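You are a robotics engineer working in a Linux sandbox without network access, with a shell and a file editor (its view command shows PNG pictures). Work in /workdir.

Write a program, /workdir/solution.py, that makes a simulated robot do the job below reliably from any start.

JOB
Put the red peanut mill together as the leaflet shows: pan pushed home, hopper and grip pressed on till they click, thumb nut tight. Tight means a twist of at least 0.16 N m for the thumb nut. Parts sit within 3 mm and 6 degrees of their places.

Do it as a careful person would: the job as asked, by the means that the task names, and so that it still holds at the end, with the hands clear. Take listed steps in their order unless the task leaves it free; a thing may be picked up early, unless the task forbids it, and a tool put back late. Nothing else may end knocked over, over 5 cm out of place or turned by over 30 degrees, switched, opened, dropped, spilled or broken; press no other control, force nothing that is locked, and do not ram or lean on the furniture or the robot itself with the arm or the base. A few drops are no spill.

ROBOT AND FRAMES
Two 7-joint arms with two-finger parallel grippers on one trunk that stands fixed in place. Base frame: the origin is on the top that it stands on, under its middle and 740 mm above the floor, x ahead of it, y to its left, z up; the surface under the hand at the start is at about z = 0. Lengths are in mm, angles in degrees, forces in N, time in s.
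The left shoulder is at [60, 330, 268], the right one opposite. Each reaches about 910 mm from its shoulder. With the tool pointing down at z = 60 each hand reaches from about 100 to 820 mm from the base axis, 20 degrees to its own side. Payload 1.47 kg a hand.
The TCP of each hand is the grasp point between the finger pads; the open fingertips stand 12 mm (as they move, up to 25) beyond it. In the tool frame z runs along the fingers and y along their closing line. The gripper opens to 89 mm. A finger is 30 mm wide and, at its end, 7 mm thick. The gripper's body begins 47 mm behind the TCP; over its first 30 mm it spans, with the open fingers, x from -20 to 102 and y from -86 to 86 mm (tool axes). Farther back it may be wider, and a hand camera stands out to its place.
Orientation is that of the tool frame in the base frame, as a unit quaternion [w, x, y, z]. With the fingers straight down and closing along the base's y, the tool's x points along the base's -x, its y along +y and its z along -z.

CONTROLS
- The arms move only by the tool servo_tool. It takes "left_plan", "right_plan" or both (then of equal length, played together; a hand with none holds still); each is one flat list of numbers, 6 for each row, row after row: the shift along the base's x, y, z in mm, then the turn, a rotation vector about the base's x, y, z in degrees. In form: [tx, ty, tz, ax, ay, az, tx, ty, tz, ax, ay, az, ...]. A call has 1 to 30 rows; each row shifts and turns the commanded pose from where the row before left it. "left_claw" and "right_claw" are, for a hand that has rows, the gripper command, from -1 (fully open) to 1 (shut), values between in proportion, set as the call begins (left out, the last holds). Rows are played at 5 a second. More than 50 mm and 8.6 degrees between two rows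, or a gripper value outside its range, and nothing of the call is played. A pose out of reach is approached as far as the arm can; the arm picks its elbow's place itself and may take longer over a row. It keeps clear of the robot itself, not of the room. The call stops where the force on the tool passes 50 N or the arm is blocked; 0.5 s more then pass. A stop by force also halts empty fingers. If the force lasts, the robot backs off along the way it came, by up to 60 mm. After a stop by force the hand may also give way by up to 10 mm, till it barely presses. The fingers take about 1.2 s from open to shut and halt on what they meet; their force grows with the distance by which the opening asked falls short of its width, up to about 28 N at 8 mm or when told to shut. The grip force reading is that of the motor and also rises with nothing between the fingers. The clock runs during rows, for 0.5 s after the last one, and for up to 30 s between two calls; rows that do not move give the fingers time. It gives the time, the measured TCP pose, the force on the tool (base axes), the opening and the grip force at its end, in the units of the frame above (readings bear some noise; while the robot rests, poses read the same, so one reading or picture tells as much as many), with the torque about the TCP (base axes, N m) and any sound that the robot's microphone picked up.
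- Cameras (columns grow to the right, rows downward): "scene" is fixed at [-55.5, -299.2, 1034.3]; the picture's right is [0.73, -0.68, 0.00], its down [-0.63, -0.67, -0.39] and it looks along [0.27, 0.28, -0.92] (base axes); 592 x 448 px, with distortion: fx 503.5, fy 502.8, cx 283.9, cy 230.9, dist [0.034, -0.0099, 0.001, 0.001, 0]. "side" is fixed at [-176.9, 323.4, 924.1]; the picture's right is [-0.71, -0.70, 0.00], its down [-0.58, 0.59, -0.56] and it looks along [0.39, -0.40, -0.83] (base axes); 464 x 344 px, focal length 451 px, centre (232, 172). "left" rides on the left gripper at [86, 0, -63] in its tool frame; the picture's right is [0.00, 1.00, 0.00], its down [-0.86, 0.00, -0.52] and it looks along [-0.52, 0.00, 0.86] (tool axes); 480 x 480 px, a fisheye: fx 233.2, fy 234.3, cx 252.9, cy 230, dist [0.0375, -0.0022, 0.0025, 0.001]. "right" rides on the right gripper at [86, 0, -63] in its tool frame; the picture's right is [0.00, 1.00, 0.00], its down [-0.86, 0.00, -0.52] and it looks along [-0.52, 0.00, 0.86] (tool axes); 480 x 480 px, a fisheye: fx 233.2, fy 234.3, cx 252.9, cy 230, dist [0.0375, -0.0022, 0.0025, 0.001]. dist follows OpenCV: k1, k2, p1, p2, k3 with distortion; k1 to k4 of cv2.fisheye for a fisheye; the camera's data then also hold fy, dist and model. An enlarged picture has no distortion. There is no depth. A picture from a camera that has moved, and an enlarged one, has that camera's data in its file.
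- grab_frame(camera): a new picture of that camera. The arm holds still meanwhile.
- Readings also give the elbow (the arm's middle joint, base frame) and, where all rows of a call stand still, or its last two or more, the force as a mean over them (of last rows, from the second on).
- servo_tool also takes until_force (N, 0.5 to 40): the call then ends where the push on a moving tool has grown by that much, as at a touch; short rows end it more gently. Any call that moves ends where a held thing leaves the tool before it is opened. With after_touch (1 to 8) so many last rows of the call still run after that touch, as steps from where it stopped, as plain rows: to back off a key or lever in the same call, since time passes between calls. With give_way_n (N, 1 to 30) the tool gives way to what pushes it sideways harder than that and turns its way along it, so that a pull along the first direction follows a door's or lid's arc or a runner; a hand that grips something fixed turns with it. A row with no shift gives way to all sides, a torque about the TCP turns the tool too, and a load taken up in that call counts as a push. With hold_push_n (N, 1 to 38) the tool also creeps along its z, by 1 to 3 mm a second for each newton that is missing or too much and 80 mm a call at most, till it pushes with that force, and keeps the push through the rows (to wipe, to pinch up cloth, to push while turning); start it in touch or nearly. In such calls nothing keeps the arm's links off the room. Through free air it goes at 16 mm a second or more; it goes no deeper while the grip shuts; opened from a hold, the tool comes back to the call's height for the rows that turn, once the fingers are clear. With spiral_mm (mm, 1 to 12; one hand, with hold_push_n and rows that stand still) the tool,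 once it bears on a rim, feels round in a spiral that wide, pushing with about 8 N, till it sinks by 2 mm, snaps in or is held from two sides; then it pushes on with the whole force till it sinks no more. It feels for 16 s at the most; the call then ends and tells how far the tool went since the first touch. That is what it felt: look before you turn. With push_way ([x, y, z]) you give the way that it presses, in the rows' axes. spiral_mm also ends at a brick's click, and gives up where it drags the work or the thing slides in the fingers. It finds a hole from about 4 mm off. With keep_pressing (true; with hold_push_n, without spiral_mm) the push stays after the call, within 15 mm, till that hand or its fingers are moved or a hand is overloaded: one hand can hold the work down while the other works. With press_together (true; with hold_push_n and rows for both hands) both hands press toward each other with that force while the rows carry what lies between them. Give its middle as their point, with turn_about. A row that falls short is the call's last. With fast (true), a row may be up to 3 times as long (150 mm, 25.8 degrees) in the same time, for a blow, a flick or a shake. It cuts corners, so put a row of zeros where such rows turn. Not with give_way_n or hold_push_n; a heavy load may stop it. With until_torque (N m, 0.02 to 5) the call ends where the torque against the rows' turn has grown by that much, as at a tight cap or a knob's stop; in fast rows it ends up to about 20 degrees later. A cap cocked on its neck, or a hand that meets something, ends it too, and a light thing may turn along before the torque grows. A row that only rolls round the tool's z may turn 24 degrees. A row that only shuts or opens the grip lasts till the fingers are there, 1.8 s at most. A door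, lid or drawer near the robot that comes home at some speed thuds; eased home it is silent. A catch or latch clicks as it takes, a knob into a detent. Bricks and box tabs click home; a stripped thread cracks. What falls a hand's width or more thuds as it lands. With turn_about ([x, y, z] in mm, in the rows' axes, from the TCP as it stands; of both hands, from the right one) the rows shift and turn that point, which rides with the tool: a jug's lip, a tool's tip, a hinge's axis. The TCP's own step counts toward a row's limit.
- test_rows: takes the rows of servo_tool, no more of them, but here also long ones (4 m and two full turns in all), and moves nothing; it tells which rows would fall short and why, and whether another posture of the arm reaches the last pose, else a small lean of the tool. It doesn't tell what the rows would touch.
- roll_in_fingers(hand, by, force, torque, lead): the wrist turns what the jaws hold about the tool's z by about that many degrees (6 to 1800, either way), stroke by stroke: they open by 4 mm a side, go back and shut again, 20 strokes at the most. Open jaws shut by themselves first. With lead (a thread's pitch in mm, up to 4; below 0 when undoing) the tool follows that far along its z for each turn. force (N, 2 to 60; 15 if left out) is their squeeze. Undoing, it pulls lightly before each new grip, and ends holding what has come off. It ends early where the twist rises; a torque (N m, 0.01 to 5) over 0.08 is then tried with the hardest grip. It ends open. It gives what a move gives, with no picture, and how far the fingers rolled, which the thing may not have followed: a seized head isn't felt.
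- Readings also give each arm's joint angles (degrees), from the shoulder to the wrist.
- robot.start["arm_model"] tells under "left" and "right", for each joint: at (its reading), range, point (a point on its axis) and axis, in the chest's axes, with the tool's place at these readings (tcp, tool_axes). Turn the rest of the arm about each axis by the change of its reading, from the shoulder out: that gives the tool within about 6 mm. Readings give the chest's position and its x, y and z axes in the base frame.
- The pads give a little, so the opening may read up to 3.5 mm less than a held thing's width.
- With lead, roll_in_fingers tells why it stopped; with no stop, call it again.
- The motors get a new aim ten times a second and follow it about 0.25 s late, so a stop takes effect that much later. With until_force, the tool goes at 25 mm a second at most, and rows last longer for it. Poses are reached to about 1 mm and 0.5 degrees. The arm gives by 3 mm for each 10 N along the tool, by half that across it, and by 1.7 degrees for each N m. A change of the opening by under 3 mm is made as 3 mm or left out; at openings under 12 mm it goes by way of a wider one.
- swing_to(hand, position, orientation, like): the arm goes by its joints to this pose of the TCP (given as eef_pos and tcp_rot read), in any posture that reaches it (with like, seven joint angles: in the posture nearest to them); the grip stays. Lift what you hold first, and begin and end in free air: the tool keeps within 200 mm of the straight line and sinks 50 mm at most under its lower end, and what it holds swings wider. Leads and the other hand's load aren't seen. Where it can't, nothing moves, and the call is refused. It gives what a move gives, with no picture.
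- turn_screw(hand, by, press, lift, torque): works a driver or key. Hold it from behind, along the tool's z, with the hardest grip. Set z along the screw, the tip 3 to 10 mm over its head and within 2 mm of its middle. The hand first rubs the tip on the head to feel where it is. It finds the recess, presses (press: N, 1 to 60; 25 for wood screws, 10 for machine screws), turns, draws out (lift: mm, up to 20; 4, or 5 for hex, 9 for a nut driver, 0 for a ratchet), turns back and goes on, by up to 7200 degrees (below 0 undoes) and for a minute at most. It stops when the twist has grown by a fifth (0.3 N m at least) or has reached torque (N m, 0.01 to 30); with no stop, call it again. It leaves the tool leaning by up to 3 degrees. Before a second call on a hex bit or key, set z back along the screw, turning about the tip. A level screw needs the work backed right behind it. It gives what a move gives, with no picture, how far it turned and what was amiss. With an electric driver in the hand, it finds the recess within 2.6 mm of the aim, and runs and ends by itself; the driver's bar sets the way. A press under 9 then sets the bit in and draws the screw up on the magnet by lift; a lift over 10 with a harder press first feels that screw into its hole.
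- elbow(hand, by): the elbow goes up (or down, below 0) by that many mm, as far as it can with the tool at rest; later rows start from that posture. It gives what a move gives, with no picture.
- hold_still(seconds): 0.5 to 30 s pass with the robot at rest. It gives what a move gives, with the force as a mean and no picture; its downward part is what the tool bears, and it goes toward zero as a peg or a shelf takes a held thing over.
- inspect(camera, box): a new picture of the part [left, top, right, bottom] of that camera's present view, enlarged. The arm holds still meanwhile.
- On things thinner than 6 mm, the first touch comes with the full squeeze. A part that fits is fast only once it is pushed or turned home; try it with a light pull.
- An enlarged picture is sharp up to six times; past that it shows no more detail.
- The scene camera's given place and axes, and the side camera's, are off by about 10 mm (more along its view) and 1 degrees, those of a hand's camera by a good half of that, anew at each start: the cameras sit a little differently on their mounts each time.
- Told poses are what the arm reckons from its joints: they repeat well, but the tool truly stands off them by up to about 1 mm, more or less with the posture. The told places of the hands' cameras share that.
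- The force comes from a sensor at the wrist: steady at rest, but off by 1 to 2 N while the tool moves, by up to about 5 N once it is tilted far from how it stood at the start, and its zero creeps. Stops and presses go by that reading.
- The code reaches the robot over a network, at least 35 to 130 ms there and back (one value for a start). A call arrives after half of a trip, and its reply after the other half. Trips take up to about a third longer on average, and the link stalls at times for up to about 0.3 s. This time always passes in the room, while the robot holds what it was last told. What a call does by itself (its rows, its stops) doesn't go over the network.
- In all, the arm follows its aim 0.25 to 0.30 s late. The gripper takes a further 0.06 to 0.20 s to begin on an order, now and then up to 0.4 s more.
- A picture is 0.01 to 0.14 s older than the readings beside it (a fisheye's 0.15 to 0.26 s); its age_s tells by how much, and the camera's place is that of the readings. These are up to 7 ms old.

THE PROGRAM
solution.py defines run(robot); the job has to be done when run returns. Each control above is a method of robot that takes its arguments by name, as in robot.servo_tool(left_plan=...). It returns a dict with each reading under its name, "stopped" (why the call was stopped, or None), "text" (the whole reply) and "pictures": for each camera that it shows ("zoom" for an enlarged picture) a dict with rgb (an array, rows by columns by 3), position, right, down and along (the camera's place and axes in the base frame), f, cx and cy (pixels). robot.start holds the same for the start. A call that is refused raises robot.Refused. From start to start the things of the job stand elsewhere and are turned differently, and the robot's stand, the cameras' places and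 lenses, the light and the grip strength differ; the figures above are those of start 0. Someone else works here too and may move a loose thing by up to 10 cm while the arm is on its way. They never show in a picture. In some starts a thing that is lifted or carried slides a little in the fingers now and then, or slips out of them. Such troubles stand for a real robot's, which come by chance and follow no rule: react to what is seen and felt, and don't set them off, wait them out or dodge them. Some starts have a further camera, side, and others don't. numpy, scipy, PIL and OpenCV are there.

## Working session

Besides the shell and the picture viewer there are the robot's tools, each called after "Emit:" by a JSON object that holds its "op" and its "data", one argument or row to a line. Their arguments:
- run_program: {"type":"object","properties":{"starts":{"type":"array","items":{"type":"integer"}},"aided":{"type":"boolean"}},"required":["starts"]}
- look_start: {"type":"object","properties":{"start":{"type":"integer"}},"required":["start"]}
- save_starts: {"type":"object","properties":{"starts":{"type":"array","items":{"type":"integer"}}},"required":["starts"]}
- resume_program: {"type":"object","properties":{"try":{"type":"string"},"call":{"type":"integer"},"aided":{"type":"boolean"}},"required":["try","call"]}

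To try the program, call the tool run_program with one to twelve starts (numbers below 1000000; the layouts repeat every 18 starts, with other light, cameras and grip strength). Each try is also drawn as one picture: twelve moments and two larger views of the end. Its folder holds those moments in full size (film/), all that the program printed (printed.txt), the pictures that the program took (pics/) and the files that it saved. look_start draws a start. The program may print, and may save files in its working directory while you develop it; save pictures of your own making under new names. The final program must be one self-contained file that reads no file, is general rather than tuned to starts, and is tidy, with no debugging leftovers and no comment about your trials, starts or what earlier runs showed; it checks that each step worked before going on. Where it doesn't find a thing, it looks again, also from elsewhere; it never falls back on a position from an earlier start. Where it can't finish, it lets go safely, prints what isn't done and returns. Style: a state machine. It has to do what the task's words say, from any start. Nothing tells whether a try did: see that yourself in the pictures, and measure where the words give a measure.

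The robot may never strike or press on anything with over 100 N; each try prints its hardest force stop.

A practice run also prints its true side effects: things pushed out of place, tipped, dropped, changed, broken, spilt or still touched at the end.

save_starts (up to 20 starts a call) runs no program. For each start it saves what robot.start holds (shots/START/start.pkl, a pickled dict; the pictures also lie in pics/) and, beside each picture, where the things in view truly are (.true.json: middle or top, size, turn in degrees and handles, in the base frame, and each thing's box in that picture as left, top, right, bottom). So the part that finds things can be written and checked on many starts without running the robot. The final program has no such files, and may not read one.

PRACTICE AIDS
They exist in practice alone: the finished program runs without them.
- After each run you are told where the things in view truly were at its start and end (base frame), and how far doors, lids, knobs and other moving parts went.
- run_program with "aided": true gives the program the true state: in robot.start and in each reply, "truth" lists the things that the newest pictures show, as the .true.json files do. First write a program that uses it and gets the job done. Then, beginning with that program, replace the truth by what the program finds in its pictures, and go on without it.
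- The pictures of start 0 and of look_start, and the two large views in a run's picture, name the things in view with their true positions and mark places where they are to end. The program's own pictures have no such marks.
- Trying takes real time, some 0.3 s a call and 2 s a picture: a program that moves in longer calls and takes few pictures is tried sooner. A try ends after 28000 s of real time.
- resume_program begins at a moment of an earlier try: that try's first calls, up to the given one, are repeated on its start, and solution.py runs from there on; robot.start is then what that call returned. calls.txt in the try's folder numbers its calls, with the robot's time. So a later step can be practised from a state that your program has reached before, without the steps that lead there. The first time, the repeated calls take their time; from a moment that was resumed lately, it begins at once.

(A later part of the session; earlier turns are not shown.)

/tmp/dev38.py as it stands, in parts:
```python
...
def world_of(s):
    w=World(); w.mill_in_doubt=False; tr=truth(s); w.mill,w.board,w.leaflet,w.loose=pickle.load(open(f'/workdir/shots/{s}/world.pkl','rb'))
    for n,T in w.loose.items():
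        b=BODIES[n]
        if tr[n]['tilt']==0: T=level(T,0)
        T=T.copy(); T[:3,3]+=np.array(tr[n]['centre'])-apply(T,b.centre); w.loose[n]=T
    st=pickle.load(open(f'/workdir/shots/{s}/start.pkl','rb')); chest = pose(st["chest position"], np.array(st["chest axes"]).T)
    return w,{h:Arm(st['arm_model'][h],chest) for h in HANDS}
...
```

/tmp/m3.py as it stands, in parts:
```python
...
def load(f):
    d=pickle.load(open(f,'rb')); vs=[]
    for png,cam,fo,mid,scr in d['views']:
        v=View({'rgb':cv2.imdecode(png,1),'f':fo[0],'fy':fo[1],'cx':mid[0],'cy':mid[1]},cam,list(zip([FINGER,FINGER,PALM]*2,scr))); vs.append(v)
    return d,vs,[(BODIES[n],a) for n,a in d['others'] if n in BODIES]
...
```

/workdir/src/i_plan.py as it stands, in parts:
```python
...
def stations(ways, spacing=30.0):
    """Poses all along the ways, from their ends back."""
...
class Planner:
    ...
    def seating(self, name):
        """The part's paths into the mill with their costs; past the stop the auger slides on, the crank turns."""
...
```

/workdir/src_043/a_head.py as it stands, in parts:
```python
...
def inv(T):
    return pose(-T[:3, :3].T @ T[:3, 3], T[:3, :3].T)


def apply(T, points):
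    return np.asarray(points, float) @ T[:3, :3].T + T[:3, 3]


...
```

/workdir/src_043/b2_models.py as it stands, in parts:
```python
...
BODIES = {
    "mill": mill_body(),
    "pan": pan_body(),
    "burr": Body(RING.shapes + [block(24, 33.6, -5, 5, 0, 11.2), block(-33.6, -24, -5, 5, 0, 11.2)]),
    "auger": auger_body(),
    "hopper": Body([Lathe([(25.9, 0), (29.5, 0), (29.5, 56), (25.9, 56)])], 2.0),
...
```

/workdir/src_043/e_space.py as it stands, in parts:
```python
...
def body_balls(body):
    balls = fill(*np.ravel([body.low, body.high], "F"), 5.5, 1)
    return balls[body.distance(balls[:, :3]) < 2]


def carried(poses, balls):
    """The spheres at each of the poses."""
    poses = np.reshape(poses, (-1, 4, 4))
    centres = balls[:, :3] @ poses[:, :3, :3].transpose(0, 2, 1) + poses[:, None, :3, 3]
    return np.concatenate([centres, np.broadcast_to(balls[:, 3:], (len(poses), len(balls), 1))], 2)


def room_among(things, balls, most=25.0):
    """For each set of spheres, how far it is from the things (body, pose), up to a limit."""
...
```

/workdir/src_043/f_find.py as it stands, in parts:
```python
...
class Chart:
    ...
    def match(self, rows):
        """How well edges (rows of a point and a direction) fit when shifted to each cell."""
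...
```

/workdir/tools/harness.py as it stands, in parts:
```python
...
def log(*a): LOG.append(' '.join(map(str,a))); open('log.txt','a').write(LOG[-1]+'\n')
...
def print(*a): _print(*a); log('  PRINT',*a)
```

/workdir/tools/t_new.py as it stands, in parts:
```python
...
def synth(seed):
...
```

```bash
cd /workdir && cat > /tmp/dr.py <<'E'
exec(open('/workdir/tools/dev.py').read())
import re
for f in sorted(glob.glob('runs/0[2-9]*_start*/log.txt')):
    L=open(f).read().split('\n'); run=f.split('/')[1]
    if any('## DROP' in l for l in L): continue
    for i,l in enumerate(L):
        m=re.match(r'   > (\d+) (swing_to|[lr]) .*\((\w+) hand\): the held thing left',l)
        if not m: continue
        prev=[x for x in L[:i] if re.match(r'\d+ \w+ \w+',x)][-1].split()
        if prev[2] in('press',): continue
        c=int(m[1]); hand=m[3]; part=prev[1]
        cks=sorted(glob.glob(f'runs/{run}/ck_*.pkl')); nums=[int(x[-8:-4]) for x in cks]
        try:
            a=pickle.load(open([k for k,n in zip(cks,nums) if n<c][-1],'rb')); b=pickle.load(open([k for k,n in zip(cks,nums) if n>=c][0],'rb'))
        except Exception as e: continue
        p0,p1=np.array(a['now'][hand+'_eef_pos']),np.array(b['now'][hand+'_eef_pos'])
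        found=None
        for x in L[i:]:
            mm=re.match(r'   examine \d+ '+part+r' .*n\d+ \[(.*?)\] tilt (\d+)',x)
            if mm: found=(np.array(mm[1].split(),float),mm[2])
            if re.match(r'\d+ \w+ (pick|gauge)',x): break
        else: found=None
        print(run,part,prev[2],m[2],'from',p0.round(),'stop',p1.round(),'dt',round(b['now']['time']-a['now']['time'],1),'found',found and (found[0].round(),found[1],round(np.hypot(*(found[0]-p1)[:2]))))
E
python3 /tmp/dr.py; cat /tmp/n1.txt | grep -E "!!|NOPUSH|^ |Error" | cut -c1-250; wc -l /tmp/n1.txt
```

```text
026_start26 burr pick r from [366. 129. 186.] stop [190. -98. 175.] dt 24.5 found (array([186., -99.,  18.]), '12', 4)
026_start26 burr pick r from [184. -87. 159.] stop [186. -94. 175.] dt 22.7 found (array([187., -98.,  18.]), '12', 4)
028_start26 crank pick r from [ 331. -400.  361.] stop [431. -93. 171.] dt 31.0 found (array([439., -43.,  31.]), '10', 51)
028_start26 crank pick l from [346.   6. 307.] stop [458. -74. 165.] dt 22.1 found (array([441., -45.,  30.]), '10', 34)
028_start30 burr pick r from [ 332. -396.  361.] stop [ 350. -444.  174.] dt 22.8 found (array([ 395., -457.,   13.]), '0', 46)
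028_start30 burr pick r from [ 396. -473.  162.] stop [ 400. -457.  169.] dt 23.4 found (array([ 395., -456.,   13.]), '0', 5)
028_start30 crank carry swing_to from [ 407. -196.  168.] stop [ 372. -185.  218.] dt 2.3 found (array([ 362., -203.,   21.]), '0', 20)
036_start64 burr pick r from [157.  18. 187.] stop [ 387. -315.  177.] dt 24.7 found (array([ 374., -314.,   18.]), '14', 13)
036_start64 cover pick l from [360. 342. 296.] stop [368. 342. 169.] dt 26.8 found (array([344., 380.,  11.]), '0', 46)
036_start64 crank carry swing_to from [ 275. -155.  165.] stop [ 279. -105.  192.] dt 1.9 found (array([ 254., -117.,   22.]), '0', 28)
037_start54 auger pick l from [270. -23. 232.] stop [ 250. -300.  221.] dt 35.4 found (array([ 250., -304.,   53.]), '1', 4)
037_start54 auger pick l from [360. 343. 287.] stop [ 247. -300.  222.] dt 35.7 found (array([ 251., -305.,   54.]), '1', 6)
037_start57 crank pick r from [ 361. -335.  350.] stop [ 418. -167.  165.] dt 24.8 found (array([ 434., -132.,   25.]), '5', 39)
037_start59 auger pick l from [216.   7. 398.] stop [ 209. -246.  219.] dt 38.4 found (array([ 209., -246.,   52.]), '1', 1)
037_start70 pan carry swing_to from [238. 171. 173.] stop [294. 156. 220.] dt 2.2 found (array([247., 101.,  32.]), '170', 73)
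037_start70 cover carry swing_to from [138. 198. 158.] stop [305.  33. 264.] dt 2.5 found None
038_start77 burr carry swing_to from [312. -39. 232.] stop [295. -36. 361.] dt 5.4 found (array([182., 324.,  13.]), '0', 377)
038_start77 auger carry swing_to from [ 209. -245.  218.] stop [ 235. -162.  233.] dt 2.7 found (array([  96., -210.,   16.]), '92', 146)
038_start82 burr carry swing_to from [ 385. -315.  175.] stop [ 367. -181.  205.] dt 1.7 found (array([ 378., -208.,   21.]), '0', 29)
043_start88 crank pick r from [ 357. -343.  352.] stop [ 472. -135.  170.] dt 32.9 found (array([ 430., -160.,   21.]), '0', 48)
043_start88 crank pick r from [ 357. -343.  352.] stop [ 461. -140.  164.] dt 29.5 found (array([ 432., -159.,   21.]), '0', 35)
043_start88 nut pick l from [316.  11. 234.] stop [439. 328. 166.] dt 23.7 found (array([441., 309.,  17.]), '0', 19)
043_start88 grip carry swing_to from [ 417. -326.  163.] stop [ 413. -256.  264.] dt 5.5 found (array([ 483., -150.,   14.]), '84', 126)
043_start89 grip carry swing_to from [ 316. -224.  170.] stop [381. -36. 244.] dt 3.3 found (array([366., 118.,  28.]), '180', 155)
043_start92 nut set_down swing_to from [492. -74. 164.] stop [ 392. -193.  167.] dt 3.1 found None
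047_start88 burr pick r from [306. 119. 186.] stop [ 195. -100.  177.] dt 23.9 found (array([ 196., -105.,   21.]), '0', 5)
047_start88 auger set_down swing_to from [ 139. -167.  164.] stop [ 195. -142.  369.] dt 4.2 found (array([ 147., -234.,   15.]), '92', 103)
047_start88 crank pick r from [ 358. -343.  352.] stop [ 472. -136.  171.] dt 33.1 found (array([ 442., -168.,   22.]), '0', 44)
047_start93 crank pick r from [ 369. -339.  358.] stop [ 419. -167.  165.] dt 24.1 found (array([ 438., -128.,   21.]), '0', 43)
048_start97 nut pick l from [455. 202. 158.] stop [440. 198. 165.] dt 22.3 found (array([422., 192.,  23.]), '90', 19)
049_start106 grip carry swing_to from [ 408. -329.  161.] stop [ 405. -240.  260.] dt 7.0 found None
049_start107 auger carry swing_to from [ 442. -234.  219.] stop [367. -68. 274.] dt 6.4 found (array([ 458., -158.,   24.]), '92', 128)
049_start107 crank carry swing_to from [476. 183. 164.] stop [475. 182. 213.] dt 5.9 found (array([532., 238.,  14.]), '0', 80)
049_start107 crank carry swing_to from [476. 183. 164.] stop [475. 182. 213.] dt 5.9 found (array([532., 238.,  14.]), '0', 80)
113 mill [331.  25.] 179 leaf 530: pa!! bu3.9 au1.2 ho2.1p0 co2.0 cr2.4 nu1.4 gr2.6p0 57s
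    pan at [434. 168.  26.] ['set 0+-0 [lean    0 >    0]', 'set 0+-0 [lean    0 >    0]', 'set 0+-0 [lean    0 >    0]', 'set 0+-0 [lean    0 >    0]', 'set 0+-0 [lean    0 >    0]', 'LOOP']
114 mill [330.  18.] 157 leaf 521: pa!! bu3.8 au3.1 ho1.5p0 co1.9 cr2.0 nu1.7 gr4.2p0 60s
    pan at [  92. -184.   18.] ['set 0+-0 [lean   30 >   30]', 'set 0+-0 [lean   15 >   15]', 'set 0+-0 [lean   15 >   15]', 'set 0+-0 [lean   15 >   15]', 'set 0+-0 [lean   15 >   15]', 'LOOP']
128 mill [222. -87.] -29 leaf 444: pa!! bu2.9 au1.6 ho1.1p0 co2.5 cr2.6 nu3.0 gr1.9p0 45s
    pan at [275.  15.  26.] ['set 0+0 [lean    0 >    0]', 'set 0+0 [lean  -15 >  -15]', 'set 0+0 [lean  -15 >  -15]', 'set 0+0 [lean  -15 >  -15]', 'set 0+0 [lean  -15 >  -15]', 'LOOP']
132 mill [379.  52.] -166 leaf 535: pa!! bu4.1 au1.3 ho1.1p0 co2.0 cr2.2 nu1.4 gr1.8p0 45s
    pan at [234. 232.  26.] ['set 0+-0 [lean    0 >    0]', 'set 0+-0 [lean   -0 >    0]', 'set 0+-0 [lean   -0 >    0]', 'set 0+-0 [lean   -0 >    0]', 'set 0+-0 [lean   -0 >    0]', 'LOOP']
136 mill [359.  39.] -20 leaf 513: pa!! bu3.7 au0.9 ho1.1p0 co2.2 cr2.2 nu1.5 gr3.7p0 47s
    pan at [ 253. -177.   26.] ['set 0+0 [lean    0 >    0]', 'set 0+0 [lean   -0 >    0]', 'set 0+0 [lean   -0 >    0]', 'set 0+0 [lean   -0 >    0]', 'set 0+0 [lean   -0 >    0]', 'LOOP']
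143 mill [345.  82.] 139 leaf 526: pa!! bu4.1 au0.9 ho1.1p0 co1.9 cr2.6 nu1.4 gr4.0p0 48s
    pan at [376. 264.  26.] ['set 0+0 [lean    0 >    0]', 'set 0+0 [lean    0 >    0]', 'set 0+0 [lean    0 >    0]', 'set 0+0 [lean    0 >    0]', 'set 0+0 [lean    0 >    0]', 'LOOP']
148 mill [317. 205.] -50 leaf 503: pa3.8p1 bu3.7 au1.2 ho1.1p0 co2.6 cr2.7 nu1.9 gr!! 33s
    grip at [174. 330.  15.] ['NO PICK', 'nudge 4', (np.float64(8.1), array([ -0., -41.]), 'yaw   20 lean  -46 at [187. 374.  30.]')]
57 /tmp/n1.txt
```

View /workdir/runs/049_start106/film.png

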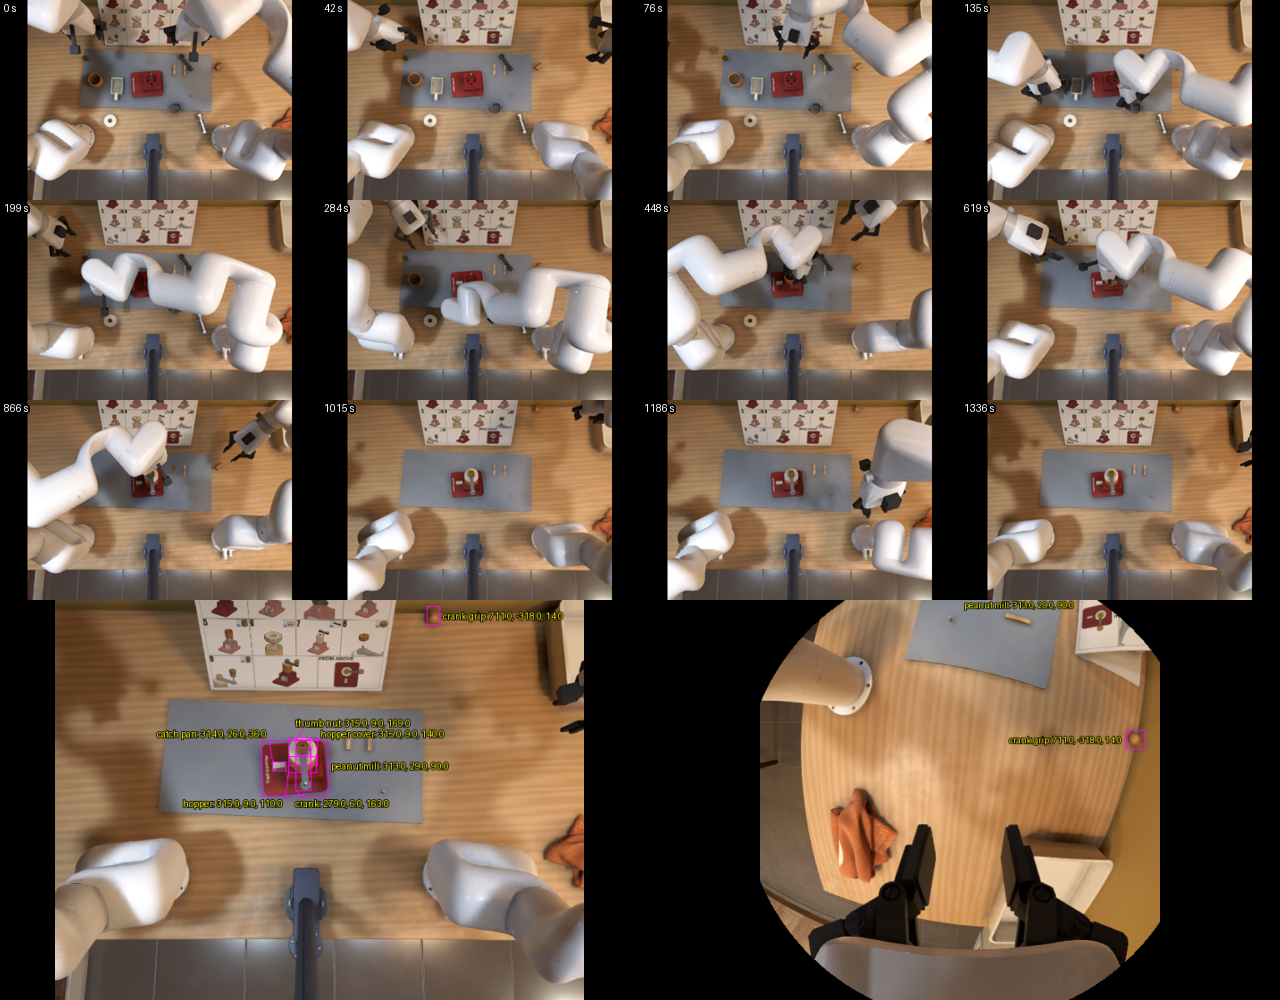

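```bash
cd /workdir && cat > /tmp/p3.py <<'E'
exec(open('/workdir/tools/t_new.py').read().rsplit('if __name__',1)[0])
for seed in map(int,sys.argv[1:]):
    w,arms=synth(seed); P=Planner(arms,w)
    path=P.seating('pan')[0][0]; B=BODIES['pan']
    near=[(n,round(min(room_among([(BODIES[n],T)],carried(p,body_balls(B)))[0] for p in stations(path[None]))),apply(inv(w.mill)@T,BODIES[n].centre)[:2].round().tolist()) for n,T in w.loose.items() if n!='pan']
    print(seed,[x for x in near if x[1]<25])
for s in range(18):
    w,arms=world_of(s); P=Planner(arms,w); path=P.seating('pan')[0][0]; B=BODIES['pan']
    near=[(n,round(min(room_among([(BODIES[n],T)],carried(p,body_balls(B)),99)[0] for p in stations(path[None]))),apply(inv(w.mill)@T,BODIES[n].centre)[:2].round().tolist()) for n,T in w.loose.items() if n!='pan']
    print('real',s,[x for x in near if x[1]<60])
E
python3 /tmp/p3.py 113 114 128 132 136 143; cat src/f_find.py src/g2_locate.py
```

```text
113 [('crank', 0, [1.0, -165.0])]
114 [('crank', 1, [27.0, -128.0])]
128 []
132 [('grip', -14, [-19.0, -119.0]), ('hopper', 22, [-31.0, -200.0])]
136 [('auger', -1, [13.0, -167.0]), ('burr', 17, [-59.0, -159.0])]
143 [('nut', -6, [-24.0, -129.0])]
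real 0 []
real 1 []
real 2 []
real 3 []
real 4 [('crank', 51, [102.0, -58.0])]
real 5 []
real 6 [('burr', 44, [76.0, -176.0])]
real 7 []
real 8 [('crank', 53, [-87.0, 104.0])]
real 9 [('crank', 56, [-77.0, 130.0])]
real 10 []
real 11 [('auger', 57, [-87.0, 80.0])]
real 12 []
real 13 []
real 14 []
real 15 []
real 16 []
real 17 []


# ---------------------------------------------------------------- finding things

BENCH = np.array([(-80.0, -640.0), (720.0, 640.0)])


def around(point, reach):
    return point[:2] + np.array([(-reach, -reach), (reach, reach)])


class Chart:
    """The edges of some views, sorted by direction and laid onto level planes over the table."""

    CELL, LEVEL, WAYS = 2.0, 4.0, 8

    def __init__(self, views, heights=(0, 8, 16), bounds=BENCH):
        """Things are sought within the bounds, with their lowest points at the heights."""
        self.views, self.heights, self.low = views, heights, bounds[0]
        self.size = tuple(((bounds[1] - bounds[0]) / self.CELL).astype(int))
        self.sheets = [sheet for sheet in map(self.flatten, views) if sheet]
        self.layers = {}

    def flatten(self, view):
        """A view's edges as if they lay on the table, on a grid of 1 mm."""
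        def grid(low, high, cell):
            xy = np.stack(np.meshgrid(*(np.arange(a, b, cell) for a, b in zip(low, high))), 2)
            uv = view.project(np.c_[xy.reshape(-1, 2), np.zeros(xy.size // 2)])
            return xy, uv.reshape(xy.shape).astype(np.float32), view.covers(uv).reshape(xy.shape[:2])

        xy, _, seen = grid(self.low - 60, self.low + np.array(self.size) * self.CELL + 60, 10)
        if not seen.any():
            return None
        low = xy[seen].min(0) - 10
        _, uv, seen = grid(low, xy[seen].max(0) + 10, 1)
        zoom = view.scale(np.r_[xy.mean((0, 1)), 0])
        tones = cv2.GaussianBlur(view.tones(), (0, 0), max(0.5, 0.5 * zoom))
        flat = cv2.GaussianBlur(cv2.remap(tones, uv, None, cv2.INTER_LINEAR), (0, 0), 0.7)
        gx, gy = (cv2.Sobel(flat, cv2.CV_32F, *d, scale=1 / 8) for d in ((1, 0), (0, 1)))
        xx, xy, yy = ((a * b).sum(2) for a, b in ((gx, gx), (gx, gy), (gy, gy)))
        noise = np.clip(np.median(np.sqrt(xx + yy)[seen]), 0.004, 0.012)
        ways = []
        for c, s in arc(1, 0, 180, count=self.WAYS + 1)[:-1]:
            across = c * c * xx + 2 * c * s * xy + s * s * yy
            strength = np.sqrt(np.maximum(0, across - 6 * (xx + yy - across) - 2 * noise ** 2))
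            ways.append(cv2.dilate((250 * seen * strength / (strength + 4 * noise)).astype(np.uint8), np.ones((3, 3))))
        return view.eye, low, ways, seen.astype(np.uint8)

    def layer(self, level):
        if level not in self.layers:
            total, most = np.zeros((2, self.WAYS, *self.size[::-1]), np.uint16)
            count = np.zeros(self.size[::-1], np.uint16)
            for eye, low, ways, seen in self.sheets:
                grow = eye[2] / (eye[2] - level * self.LEVEL)
                warp = np.c_[np.eye(2) * grow * self.CELL, eye[:2] + (self.low - eye[:2]) * grow - low]
                laid = [cv2.warpAffine(m, warp, self.size, flags=cv2.INTER_LINEAR | cv2.WARP_INVERSE_MAP)
                        for m in ways + [seen]]
                total, most, count = total + laid[:-1], np.maximum(most, laid[:-1]), count + laid[-1]
            self.layers[level] = ((most + total // np.maximum(count, 1)) // 2).astype(np.uint8)
        return self.layers[level]

    def match(self, rows):
        """How well edges (rows of a point and a direction) fit when shifted to each cell."""
        total = np.zeros(self.size[::-1], np.uint16)
        cells = np.rint(rows[:, :3] / (self.CELL, self.CELL, self.LEVEL)).astype(int)
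        ways = np.rint(np.arctan2(rows[:, 3], -rows[:, 4]) / np.pi * self.WAYS).astype(int) % self.WAYS
        width, height = self.size
        for (x, y, level), way in zip(cells, ways):
            if abs(x) < width and abs(y) < height:
                total[max(0, -y):height - max(0, y), max(0, -x):width - max(0, x)] += \
                    self.layer(level)[way, max(0, y):height + min(0, y), max(0, x):width + min(0, x)]
        return total.astype(np.float32) / (250 * len(rows))

    def search(self, body, attitude, yaws, count, allowed=None):
        """The best matches of a body that rests in an attitude, as scores and poses."""
        rest = shift(z=-body.lowest(attitude)) @ attitude
        rest = pose(-apply(rest, body.centre) * (1, 1, 0)) @ rest
        eye = apply(inv(rest), (0, 0, 450))
        rows = body.edges(eye)
        rows = rows[~body.hides(rows[:, :3], eye) & (np.abs(rows[:, 3:] @ rest[2, :3]) < 0.75)]
        rows = rows[np.random.default_rng(0).permutation(len(rows))[:70 if len(yaws) > 6 else 200]]
        placings = [shift(z=z) @ turn(EZ, yaw) @ rest for yaw in yaws for z in self.heights]
        best, which = np.zeros(self.size[::-1], np.float32), np.zeros(self.size[::-1], int)
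        for i, T in enumerate(placings):
            score = self.match(np.c_[apply(T, rows[:, :3]), rows[:, 3:] @ T[:3, :3].T])
            which[score > best] = i
            best = np.maximum(best, score)
        y, x = np.nonzero((best >= cv2.dilate(best, np.ones((9, 9)))) & (best > 0.3 * best.max()))
        poses = np.array([pose((*(self.low + self.CELL * np.array(cell)), 0)) @ placings[i]
                          for *cell, i in zip(x, y, which[y, x])]).reshape(-1, 4, 4)
        order = np.argsort(-best[y, x])
        if allowed and len(order):
            order = order[allowed(poses[order])]
        return [(float(best[y[i], x[i]]), poses[i]) for i in order[:count]]


def best_views(views, point, things):
    """The three sharpest of the views that have a point well in sight."""
    def shows(view):
        hidden = any(body.hides(apply(inv(at), [point]), apply(inv(at), view.eye))[0] for body, at in things)
        return view.covers(view.project(point), 14 * view.scale(point))[0] and not hidden

    return sorted(filter(shows, views), key=lambda view: -view.scale(point))[:3]


def best_fit(body, guesses, views, spread, others=(), **options):
    fits = [Fit([(body, np.eye(4))], guess, views, spread, others, **options) for guess in guesses]
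    if not fits:
        raise Trouble("nothing in the pictures looks like what is sought")
    return max(fits, key=lambda fit: fit.evidence)


def level(T, height):
    """The pose set upright at a height."""
    return pose((*T[:2, 3], height)) @ turn(EZ, heading(T[:3, 0]))


def shows_red(view):
    red, green, blue = view.rgb.transpose(2, 0, 1)
    return np.mean((red > 1.7 * green + 8) & (blue > 0.7 * green)) > 0.005


def find_furniture(views, others):
    """The poses of the board and of the leaflet behind it."""
    chart = Chart(views, [0])
    matches = chart.search(BODIES["board"], UPRIGHT, np.arange(-102, -78, 0.5), 3)
    board = best_fit(BODIES["board"], [at for _, at in matches], views, (4, 4, 0, 0, 0, 0.7), others, play=2)

    def behind(poses):
        gaps = np.array([apply(inv(board.pose) @ at, [(0, -210, 0), (0, 210, 0)])[:, 1].min() for at in poses]) - 140
        return (gaps > 12) & (gaps < 150)

    lower_edge = Body([block(-1, 1, -210, 210, 0, 2)], 4.0)
    matches = chart.search(lower_edge, UPRIGHT, np.arange(-8, 8.1, 0.5), 3, behind)
    guesses = [at @ shift(y=y) @ turn(EX, 90) for _, at in matches for y in (-20, 0, 20)]
    leaflet = best_fit(BODIES["leaflet"], guesses, views, (2, 7, 0, 0, 0, 0.5), others, play=2)
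    if min(board.score, leaflet.score) < 0.3:
        raise Trouble("the board or the leaflet wasn't made out")
    return board.pose, leaflet.pose


# How a part is likely to lie, and how else it may come to rest: the axis and the angle of its tilt,
# and the step of its turns about the vertical. The parts that are easiest to tell come first.
RESTS = {"pan": [(EY, 0, 5)], "hopper": [(EY, 0, 360)], "cover": [(EY, 0, 360)], "crank": [(EY, 0, 5)],
         "burr": [(EY, 0, 15)], "auger": [(EY, 0, 360), (EY, 90, 8)], "nut": [(EY, 0, 360), (EY, 45, 30)],
         "grip": [(EY, 83, 15)]}
TUMBLES = {"pan": [(EY, 180, 5), (EY, 90, 5), (EY, -90, 5)], "hopper": [(EY, 90, 8)],
           "cover": [(EY, 180, 360), (EY, 90, 10)], "crank": [(EY, 190, 5), (EX, 90, 5), (EX, -90, 5)],
           "burr": [(EY, 180, 15), (EX, 90, 10)], "auger": [], "nut": [(EY, 180, 360), (EY, 90, 15)],
           "grip": [(EY, 0, 360)]}

# The middle of each part's plainest outline: turned over about it, the part looks much the same.
CORES = {"pan": (0, 37.5, 18), "burr": (0, 0, 12), "auger": (0, 0, 41), "hopper": (0, 0, 28), "cover": (0, 0, 12.5),
         "crank": (37.5, 0, 5), "nut": (0, 0, 9.5), "grip": (0, 0, 19)}


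def turned_over(name):
    return turn(EX, 180, CORES[name])


def by_lugs(place, views, things):
    """The burr's pose, turned about its axis to where the views show its lugs if that is plainly elsewhere."""
    fit = best_fit(LUGS, [place @ turn(EZ, spin) for spin in range(-90, 90, 10)], views, (0.2, 0.2, 0.2, 0.2, 0.2, 4),
                   things + [(RING, place)], frame=place, play=0.3)
    spin = wrap(heading((inv(place) @ fit.pose)[:3, 0]), 180)
    return place @ turn(EZ, spin) if fit.evidence > 12 and abs(spin) > 4 else place


def lookalikes(name, place, views, things):
    """The poses that a part's pose may have been mistaken for; nothing shows which end of the hopper is which."""
    turns = [(EX, 180)] * (name != "hopper") + [(EY, 180), (EZ, 180)] * (name in ("pan", "crank"))
    poses = [place @ turn(axis, degrees, CORES[name]) for axis, degrees in turns]
    return [by_lugs(each, views, things) for each in poses + [place]] if name == "burr" else poses


def find_part(name, chart, world, count, tumbled):
    """Fits of a part, the best first, at places that nothing else takes up."""
    body, things, fits = BODIES[name], world.things(name), []
    core = body_balls(body) * (1, 1, 1, 0)
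    core = core[body.distance(core[:, :3]) < 0.5]
    solids = [(each, at) for each, at in things if each not in FLOOR]

    def free(poses):
        middles = (poses @ np.r_[body.centre, 1])[:, :3]
        taken = [np.all(np.abs(apply(inv(at), middles) - each.centre) < each.high - each.centre, 1)
                 for each, at in world.strewn(name)]
        return (room_among(solids, carried(poses, core)) > -1.5) & ~np.any(taken, 0)

    for axis, tilt, step in RESTS[name] + TUMBLES[name] * tumbled:
        for score, guess in chart.search(body, turn(axis, tilt), range(0, 360, step), count, free):
            clear = best_views(chart.views, apply(guess, body.centre), solids)
            fit = Fit([(body, UPRIGHT)], guess, clear, (2.5, 2.5, 3, 9, 9, 4), things)
            fits.append((score * (fit.score - 0.2) * np.sqrt(fit.points / len(fit.scores)), fit))
    return [fit for _, fit in sorted(fits, key=lambda pair: -pair[0]) if fit.score > 0.15 and fit.weakest > 0.06]
```

```bash
cd /workdir && ls && wc -l src/*.py && cp -r src src_049 && cat src/a_head.py src/e_space.py
```

```text
pics
runs
shots
solution.py
src
src_025
src_028
src_033
src_036
src_038
src_043
start0
tools
view
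    96 src/a_head.py
   161 src/b1_shapes.py
    91 src/b2_models.py
   226 src/b3_vision.py
    95 src/c_arm.py
   132 src/d_rig.py
   183 src/e_space.py
   110 src/f_find.py
    82 src/g1_world.py
    84 src/g2_locate.py
   167 src/h_scout.py
   328 src/i_plan.py
   226 src/j_work.py
   473 src/k_job.py
  2454 total
"""Assembles the peanut mill as its leaflet shows.

Lengths are in mm, angles in degrees, poses are 4 x 4 matrices in the robot's base frame.
"""
import contextlib
import functools
import itertools
from collections import Counter, namedtuple

import cv2
import numpy as np
from scipy.linalg import block_diag
from scipy.ndimage import map_coordinates
from scipy.optimize import least_squares
from scipy.spatial.transform import Rotation

HANDS = ("left", "right")
EX, EY, EZ = np.eye(3)


def other(hand):
    return HANDS[hand == "left"]


def side(hand):
    return 1 if hand == "left" else -1


# ---------------------------------------------------------------- poses

def unit(v):
    v = np.asarray(v, float)
    return v / (np.linalg.norm(v, axis=-1, keepdims=True) + 1e-12)


def pose(position=(0, 0, 0), rotation=None):
    T = np.eye(4)
    T[:3, 3] = position
    if rotation is not None:
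        T[:3, :3] = rotation
    return T


def shift(x=0.0, y=0.0, z=0.0):
    return pose((x, y, z))


def turn(axis, degrees, about=(0, 0, 0)):
    R = Rotation.from_rotvec(unit(axis) * degrees, degrees=True).as_matrix()
    return pose(np.asarray(about, float) - R @ about, R)


def inv(T):
    return pose(-T[:3, :3].T @ T[:3, 3], T[:3, :3].T)


def apply(T, points):
    return np.asarray(points, float) @ T[:3, :3].T + T[:3, 3]


def rotvec(R):
    return Rotation.from_matrix(R[..., :3, :3]).as_rotvec(degrees=True)


def twist(x):
    """The pose of a shift and a rotation vector in radians."""
    return pose(x[:3], Rotation.from_rotvec(x[3:6]).as_matrix())


def angle(a, b):
    return float(np.degrees(np.arccos(np.clip(unit(a) @ unit(b), -1, 1))))


def heading(v):
    return float(np.degrees(np.arctan2(v[1], v[0])))


def wrap(degrees, period=360):
    return (degrees + period / 2) % period - period / 2


def gap(A, B):
    """The distance and the angle between two poses."""
    return (float(np.linalg.norm(A[:3, 3] - B[:3, 3])),
            float(np.linalg.norm(rotvec(A[:3, :3] @ B[:3, :3].T))))


def blend(A, B, s):
    R = Rotation.from_rotvec(s * rotvec(B[:3, :3] @ A[:3, :3].T), degrees=True).as_matrix()
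    return pose(A[:3, 3] + s * (B[:3, 3] - A[:3, 3]), R @ A[:3, :3])


def tool_down(position, yaw=0.0, lean=0.0):
    """Fingers down; the camera looks toward yaw, and the tips lean that way."""
    return pose(position) @ turn(EZ, yaw) @ turn(EY, 180 - lean)



# ---------------------------------------------------------------- keeping clear

def fill(x0, x1, y0, y1, z0, z1, radius, margin):
    """Rows of a centre and a radius: spheres that fill a box, and a margin round it."""
    rows = [np.linspace(a + 0.8 * radius, b - 0.8 * radius, 1 + int(np.ceil((b - a - 1.6 * radius) / 1.4 / radius)))
            if b - a > 2 * radius else [(a + b) / 2] for a, b in ((x0, x1), (y0, y1), (z0, z1))]
    return np.array([(*centre, radius + margin) for centre in itertools.product(*rows)])


PAD_BALLS = np.vstack([fill(-15, 15, 0, 7, -9, 0, 3.5, 0.3), fill(-15, 15, 0, 12.5, -38, -7, 6.25, 0.5)])
SHELL_BALLS = np.vstack([fill(-24, 28, -52, 52, -72, -47, 9, 2), fill(-32, 34, -54, 54, -160, -68, 22, 3),
                         fill(73, 110, -13, 13, -102, -63, 10, 4), fill(35, 75, -12, 12, -130, -95, 14, 3),
                         fill(-57, -30, -25, 25, -125, -80, 13.5, 3), fill(-38, 38, -52, 52, -185, -145, 25, 3)])
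HULL_BALLS = np.array([(0, 25, -5, 38), (0, -25, -5, 38), (0, 50, -60, 42), (0, -50, -60, 42), (0, 0, -115, 66),
                       (88, 0, -84, 34), (-42, 0, -102, 36), (0, 0, -165, 54)], float)


def pad_balls(opening):
    pad = PAD_BALLS + (0, opening / 2, fingertip(opening), 0)
    return np.vstack([pad, pad * (1, -1, 1, 1)])


def shell_balls(opening):
    """The gripper behind its pads."""
    knuckle = [np.interp(opening, (0, 44, 89), values) for values in ((0, 0, 0), (39, 58, 74), (-42, -52, -68))]
    links = np.c_[np.linspace((0, opening / 2 + 15, fingertip(opening) - 40), knuckle, 4), np.full(4, 15.0)]
    return np.vstack([links, links * (1, -1, 1, 1), SHELL_BALLS])


def gripper_balls(opening):
    return np.vstack([pad_balls(opening), shell_balls(opening)])


@functools.cache
def body_balls(body):
    balls = fill(*np.ravel([body.low, body.high], "F"), 5.5, 1)
    return balls[body.distance(balls[:, :3]) < 2]


def carried(poses, balls):
    """The spheres at each of the poses."""
    poses = np.reshape(poses, (-1, 4, 4))
    centres = balls[:, :3] @ poses[:, :3, :3].transpose(0, 2, 1) + poses[:, None, :3, 3]
    return np.concatenate([centres, np.broadcast_to(balls[:, 3:], (len(poses), len(balls), 1))], 2)


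def room_among(things, balls, most=25.0):
    """For each set of spheres, how far it is from the things (body, pose), up to a limit."""
    centres, radii = balls[..., :3].reshape(-1, 3), balls[..., 3].ravel()
    room = np.full(len(radii), float(most))
    for group in (np.flatnonzero(radii <= 18), np.flatnonzero(radii > 18)):
        if len(group):
            points, size = centres[group], radii[group]
            limit = size.max() + most
            low, high = points.min(0) - limit, points.max(0) + limit
            for body, at in things:
                middle, half = apply(at, body.centre), np.abs(at[:3, :3]) @ (body.high - body.centre)
                if np.all((middle + half > low) & (middle - half < high)):
                    room[group] = np.minimum(room[group], body.distance(apply(inv(at), points), limit) - size)
    return room.reshape(balls.shape[:2]).min(1)


def room_between(balls, others):
    """For each set of spheres, how far it is from the other spheres."""
    others = others if others.ndim == 3 else others[None]
    apart = np.linalg.norm(balls[:, :, None, :3] - others[:, None, :, :3], axis=3)
    return (apart - balls[:, :, None, 3] - others[:, None, :, 3]).min((1, 2))


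def whole_arm(arm, q):
    tools, links = arm.balls(q)
    return np.concatenate([links, carried(tools, HULL_BALLS)], 1)


def arm_room(arm, q, things):
    """How far the links are from the things, and the wrist and hand from the upper arm and the other shoulder."""
    balls = whole_arm(arm, q)
    return np.min([room_among(things, balls[:, 3:11]), room_between(balls[:, 8:], balls[:, :3]) + 12,
                   room_between(balls[:, 8:], balls[:, :1] * (1, -1, 1, 1)) - 10], 0)


def reach(arm, ways, things):
    """For each way (poses that the tool goes through) the least strain, and the posture to begin it in."""
    costs, firsts = np.full(len(ways), np.inf), np.zeros((len(ways), 7))
    wrists = ways[:, :, :3, 3] - arm.WRIST * ways[:, :, :3, 2]
    near = np.flatnonzero(np.linalg.norm(wrists - arm.points[0], axis=2).max(1) < 720)
    if not len(near):
        return costs, firsts
    index, first = arm.postures(ways[near, 0])
    index, q, cost = near[index], first, np.zeros(len(first))
    for station in range(ways.shape[1]):
        if not len(q):
            return costs, firsts
        q, reached = arm.solve(ways[index, station], q, 8)
        room, freedom = arm_room(arm, q, things), arm.freedom(q) if ways.shape[1] > 1 else 1
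        cost = np.maximum(cost, arm.strain(q) + np.maximum(0, 20 - room) / 15 + np.maximum(0, 0.3 - freedom) * 20)
        good = reached & (arm.margin(q) > 4) & (room > 3) & (freedom > 0.14)
        index, first, q, cost = index[good], first[good], q[good], cost[good]
    order = np.argsort(-cost)
    costs[index[order]], firsts[index[order]] = cost[order], first[order]
    return costs, firsts


class Router:
    """Finds swings that take an arm from one posture to another, clear of the things and the other arm."""

    SCATTER = (40, 25, 30, 25, 45, 40, 45)

    def __init__(self, arm, things, balls, other):
        self.arm, self.things, self.balls, self.other = arm, things, balls, other
        self.random = np.random.default_rng()

    def room(self, q):
        hand = room_among(self.things, carried(self.arm.chain(q)[0], self.balls))
        apart = room_between(whole_arm(self.arm, q), self.other)
        return np.min([hand, arm_room(self.arm, q, self.things) + 8, apart], 0)

    def clear(self, a, b):
        """Whether the swing keeps its distance; near its ends it needs no more than they have."""
        for spacing in (12.0, 1.5):
            q = np.linspace(a, b, 3 + int(np.abs(b - a).max() / spacing))
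            room, tcp = self.room(q), self.arm.chain(q)[0][:, :3, 3]
            needed = [room[end] - 2 + 0.12 * np.linalg.norm(tcp - tcp[end], axis=1) for end in (0, -1)]
            if np.any(room < np.minimum(np.minimum(*needed), 16)):
                return False
        return True

    def raised(self, q, heights):
        tool = self.arm.chain(q)[0][0]
        higher, reached = self.arm.solve(np.array([shift(z=h) @ tool for h in heights]), q, 16, 0.3)
        return [each for each in higher[reached & (self.room(higher) > 12)] if self.clear(q, each)]

    def pieces(self, a, b):
        """The swing cut into pieces that neither sag nor stray far from a straight line."""
        tcp = self.arm.chain(np.linspace(a, b, 13))[0][:, :3, 3]
        stray = np.linalg.norm(np.cross(tcp - tcp[0], unit(tcp[-1] - tcp[0])), axis=1).max()
        if stray < 120 and tcp[:, 2].min() > min(tcp[0, 2], tcp[-1, 2]) - 25 and np.abs(b - a).max() < 170:
            return [b]
        return self.pieces(a, (a + b) / 2) + self.pieces((a + b) / 2, b)

    def explore(self, starts, goals):
        """A chain of postures from one of the starts to one of the goals, by trees that grow from both ends."""
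        trees = [[q] for q in starts], [[q] for q in goals]
        for attempt in range(900):
            growing, facing = trees[attempt % 2], trees[1 - attempt % 2]
            target = self.random.normal(starts[0] + self.random.random() * (goals[0] - starts[0]), self.SCATTER)
            branch = min(growing, key=lambda branch: np.linalg.norm(branch[-1] - target))
            steps = np.linspace(1, 0.2, 5)[:, None] * np.clip(target - branch[-1], -60, 60) + branch[-1]
            steps = steps[(self.room(steps) > 18) & (self.arm.margin(steps) > 3) &
                          (self.arm.chain(steps)[0][:, 2, 3] < 600)]
            if len(steps) and self.clear(branch[-1], steps[0]):
                growing.append(branch + [steps[0]])
                partner = min(facing, key=lambda branch: np.linalg.norm(branch[-1] - steps[0]))
                if self.clear(steps[0], partner[-1]):
                    return (growing[-1] + partner[::-1])[::1 - 2 * (attempt % 2)]
        return []

    def shortened(self, chain):
        """The chain without the postures that can be passed by."""
        last = next(i for i in range(len(chain) - 1, 0, -1) if i == 1 or self.clear(chain[0], chain[i]))
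        return chain[:1] + (self.shortened(chain[last:]) if last < len(chain) - 1 else chain[-1:])

    def chains(self, start, goal):
        """Lists of postures from the start to the goal, the plainest first."""
        yield [start, goal]
        ups, downs = (self.raised(q, (50, 110, 190, 280)) for q in (start, goal))
        pairs = itertools.product([[]] + [[q] for q in ups], [[]] + [[q] for q in downs])
        lifts = sorted((a + b for a, b in pairs), key=lambda way: sum(self.arm.chain(q)[0][0, 2, 3] for q in way))
        yield from ([start, *lift, goal] for lift in lifts[1:])
        found = (self.explore([start, *ups], [goal, *downs]) for _ in range(3))
        found = [self.shortened([start, *chain, goal]) for chain in itertools.takewhile(len, found)]
        yield from sorted(found, key=lambda chain: np.linalg.norm(np.diff(chain, axis=0), axis=1).sum())

    def route(self, start, goal, refused):
        """The postures to swing to in turn, none of them near a refused one; it is empty if there is no way."""
        for chain in self.chains(start, goal):
            if all(self.clear(*leg) for leg in itertools.pairwise(chain)):
                stops = [q for leg in itertools.pairwise(chain) for q in self.pieces(*leg)]
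                if all(np.abs(stop - each).max() > 15 for stop in stops[:-1] for each in refused):
                    return stops
        return []
```

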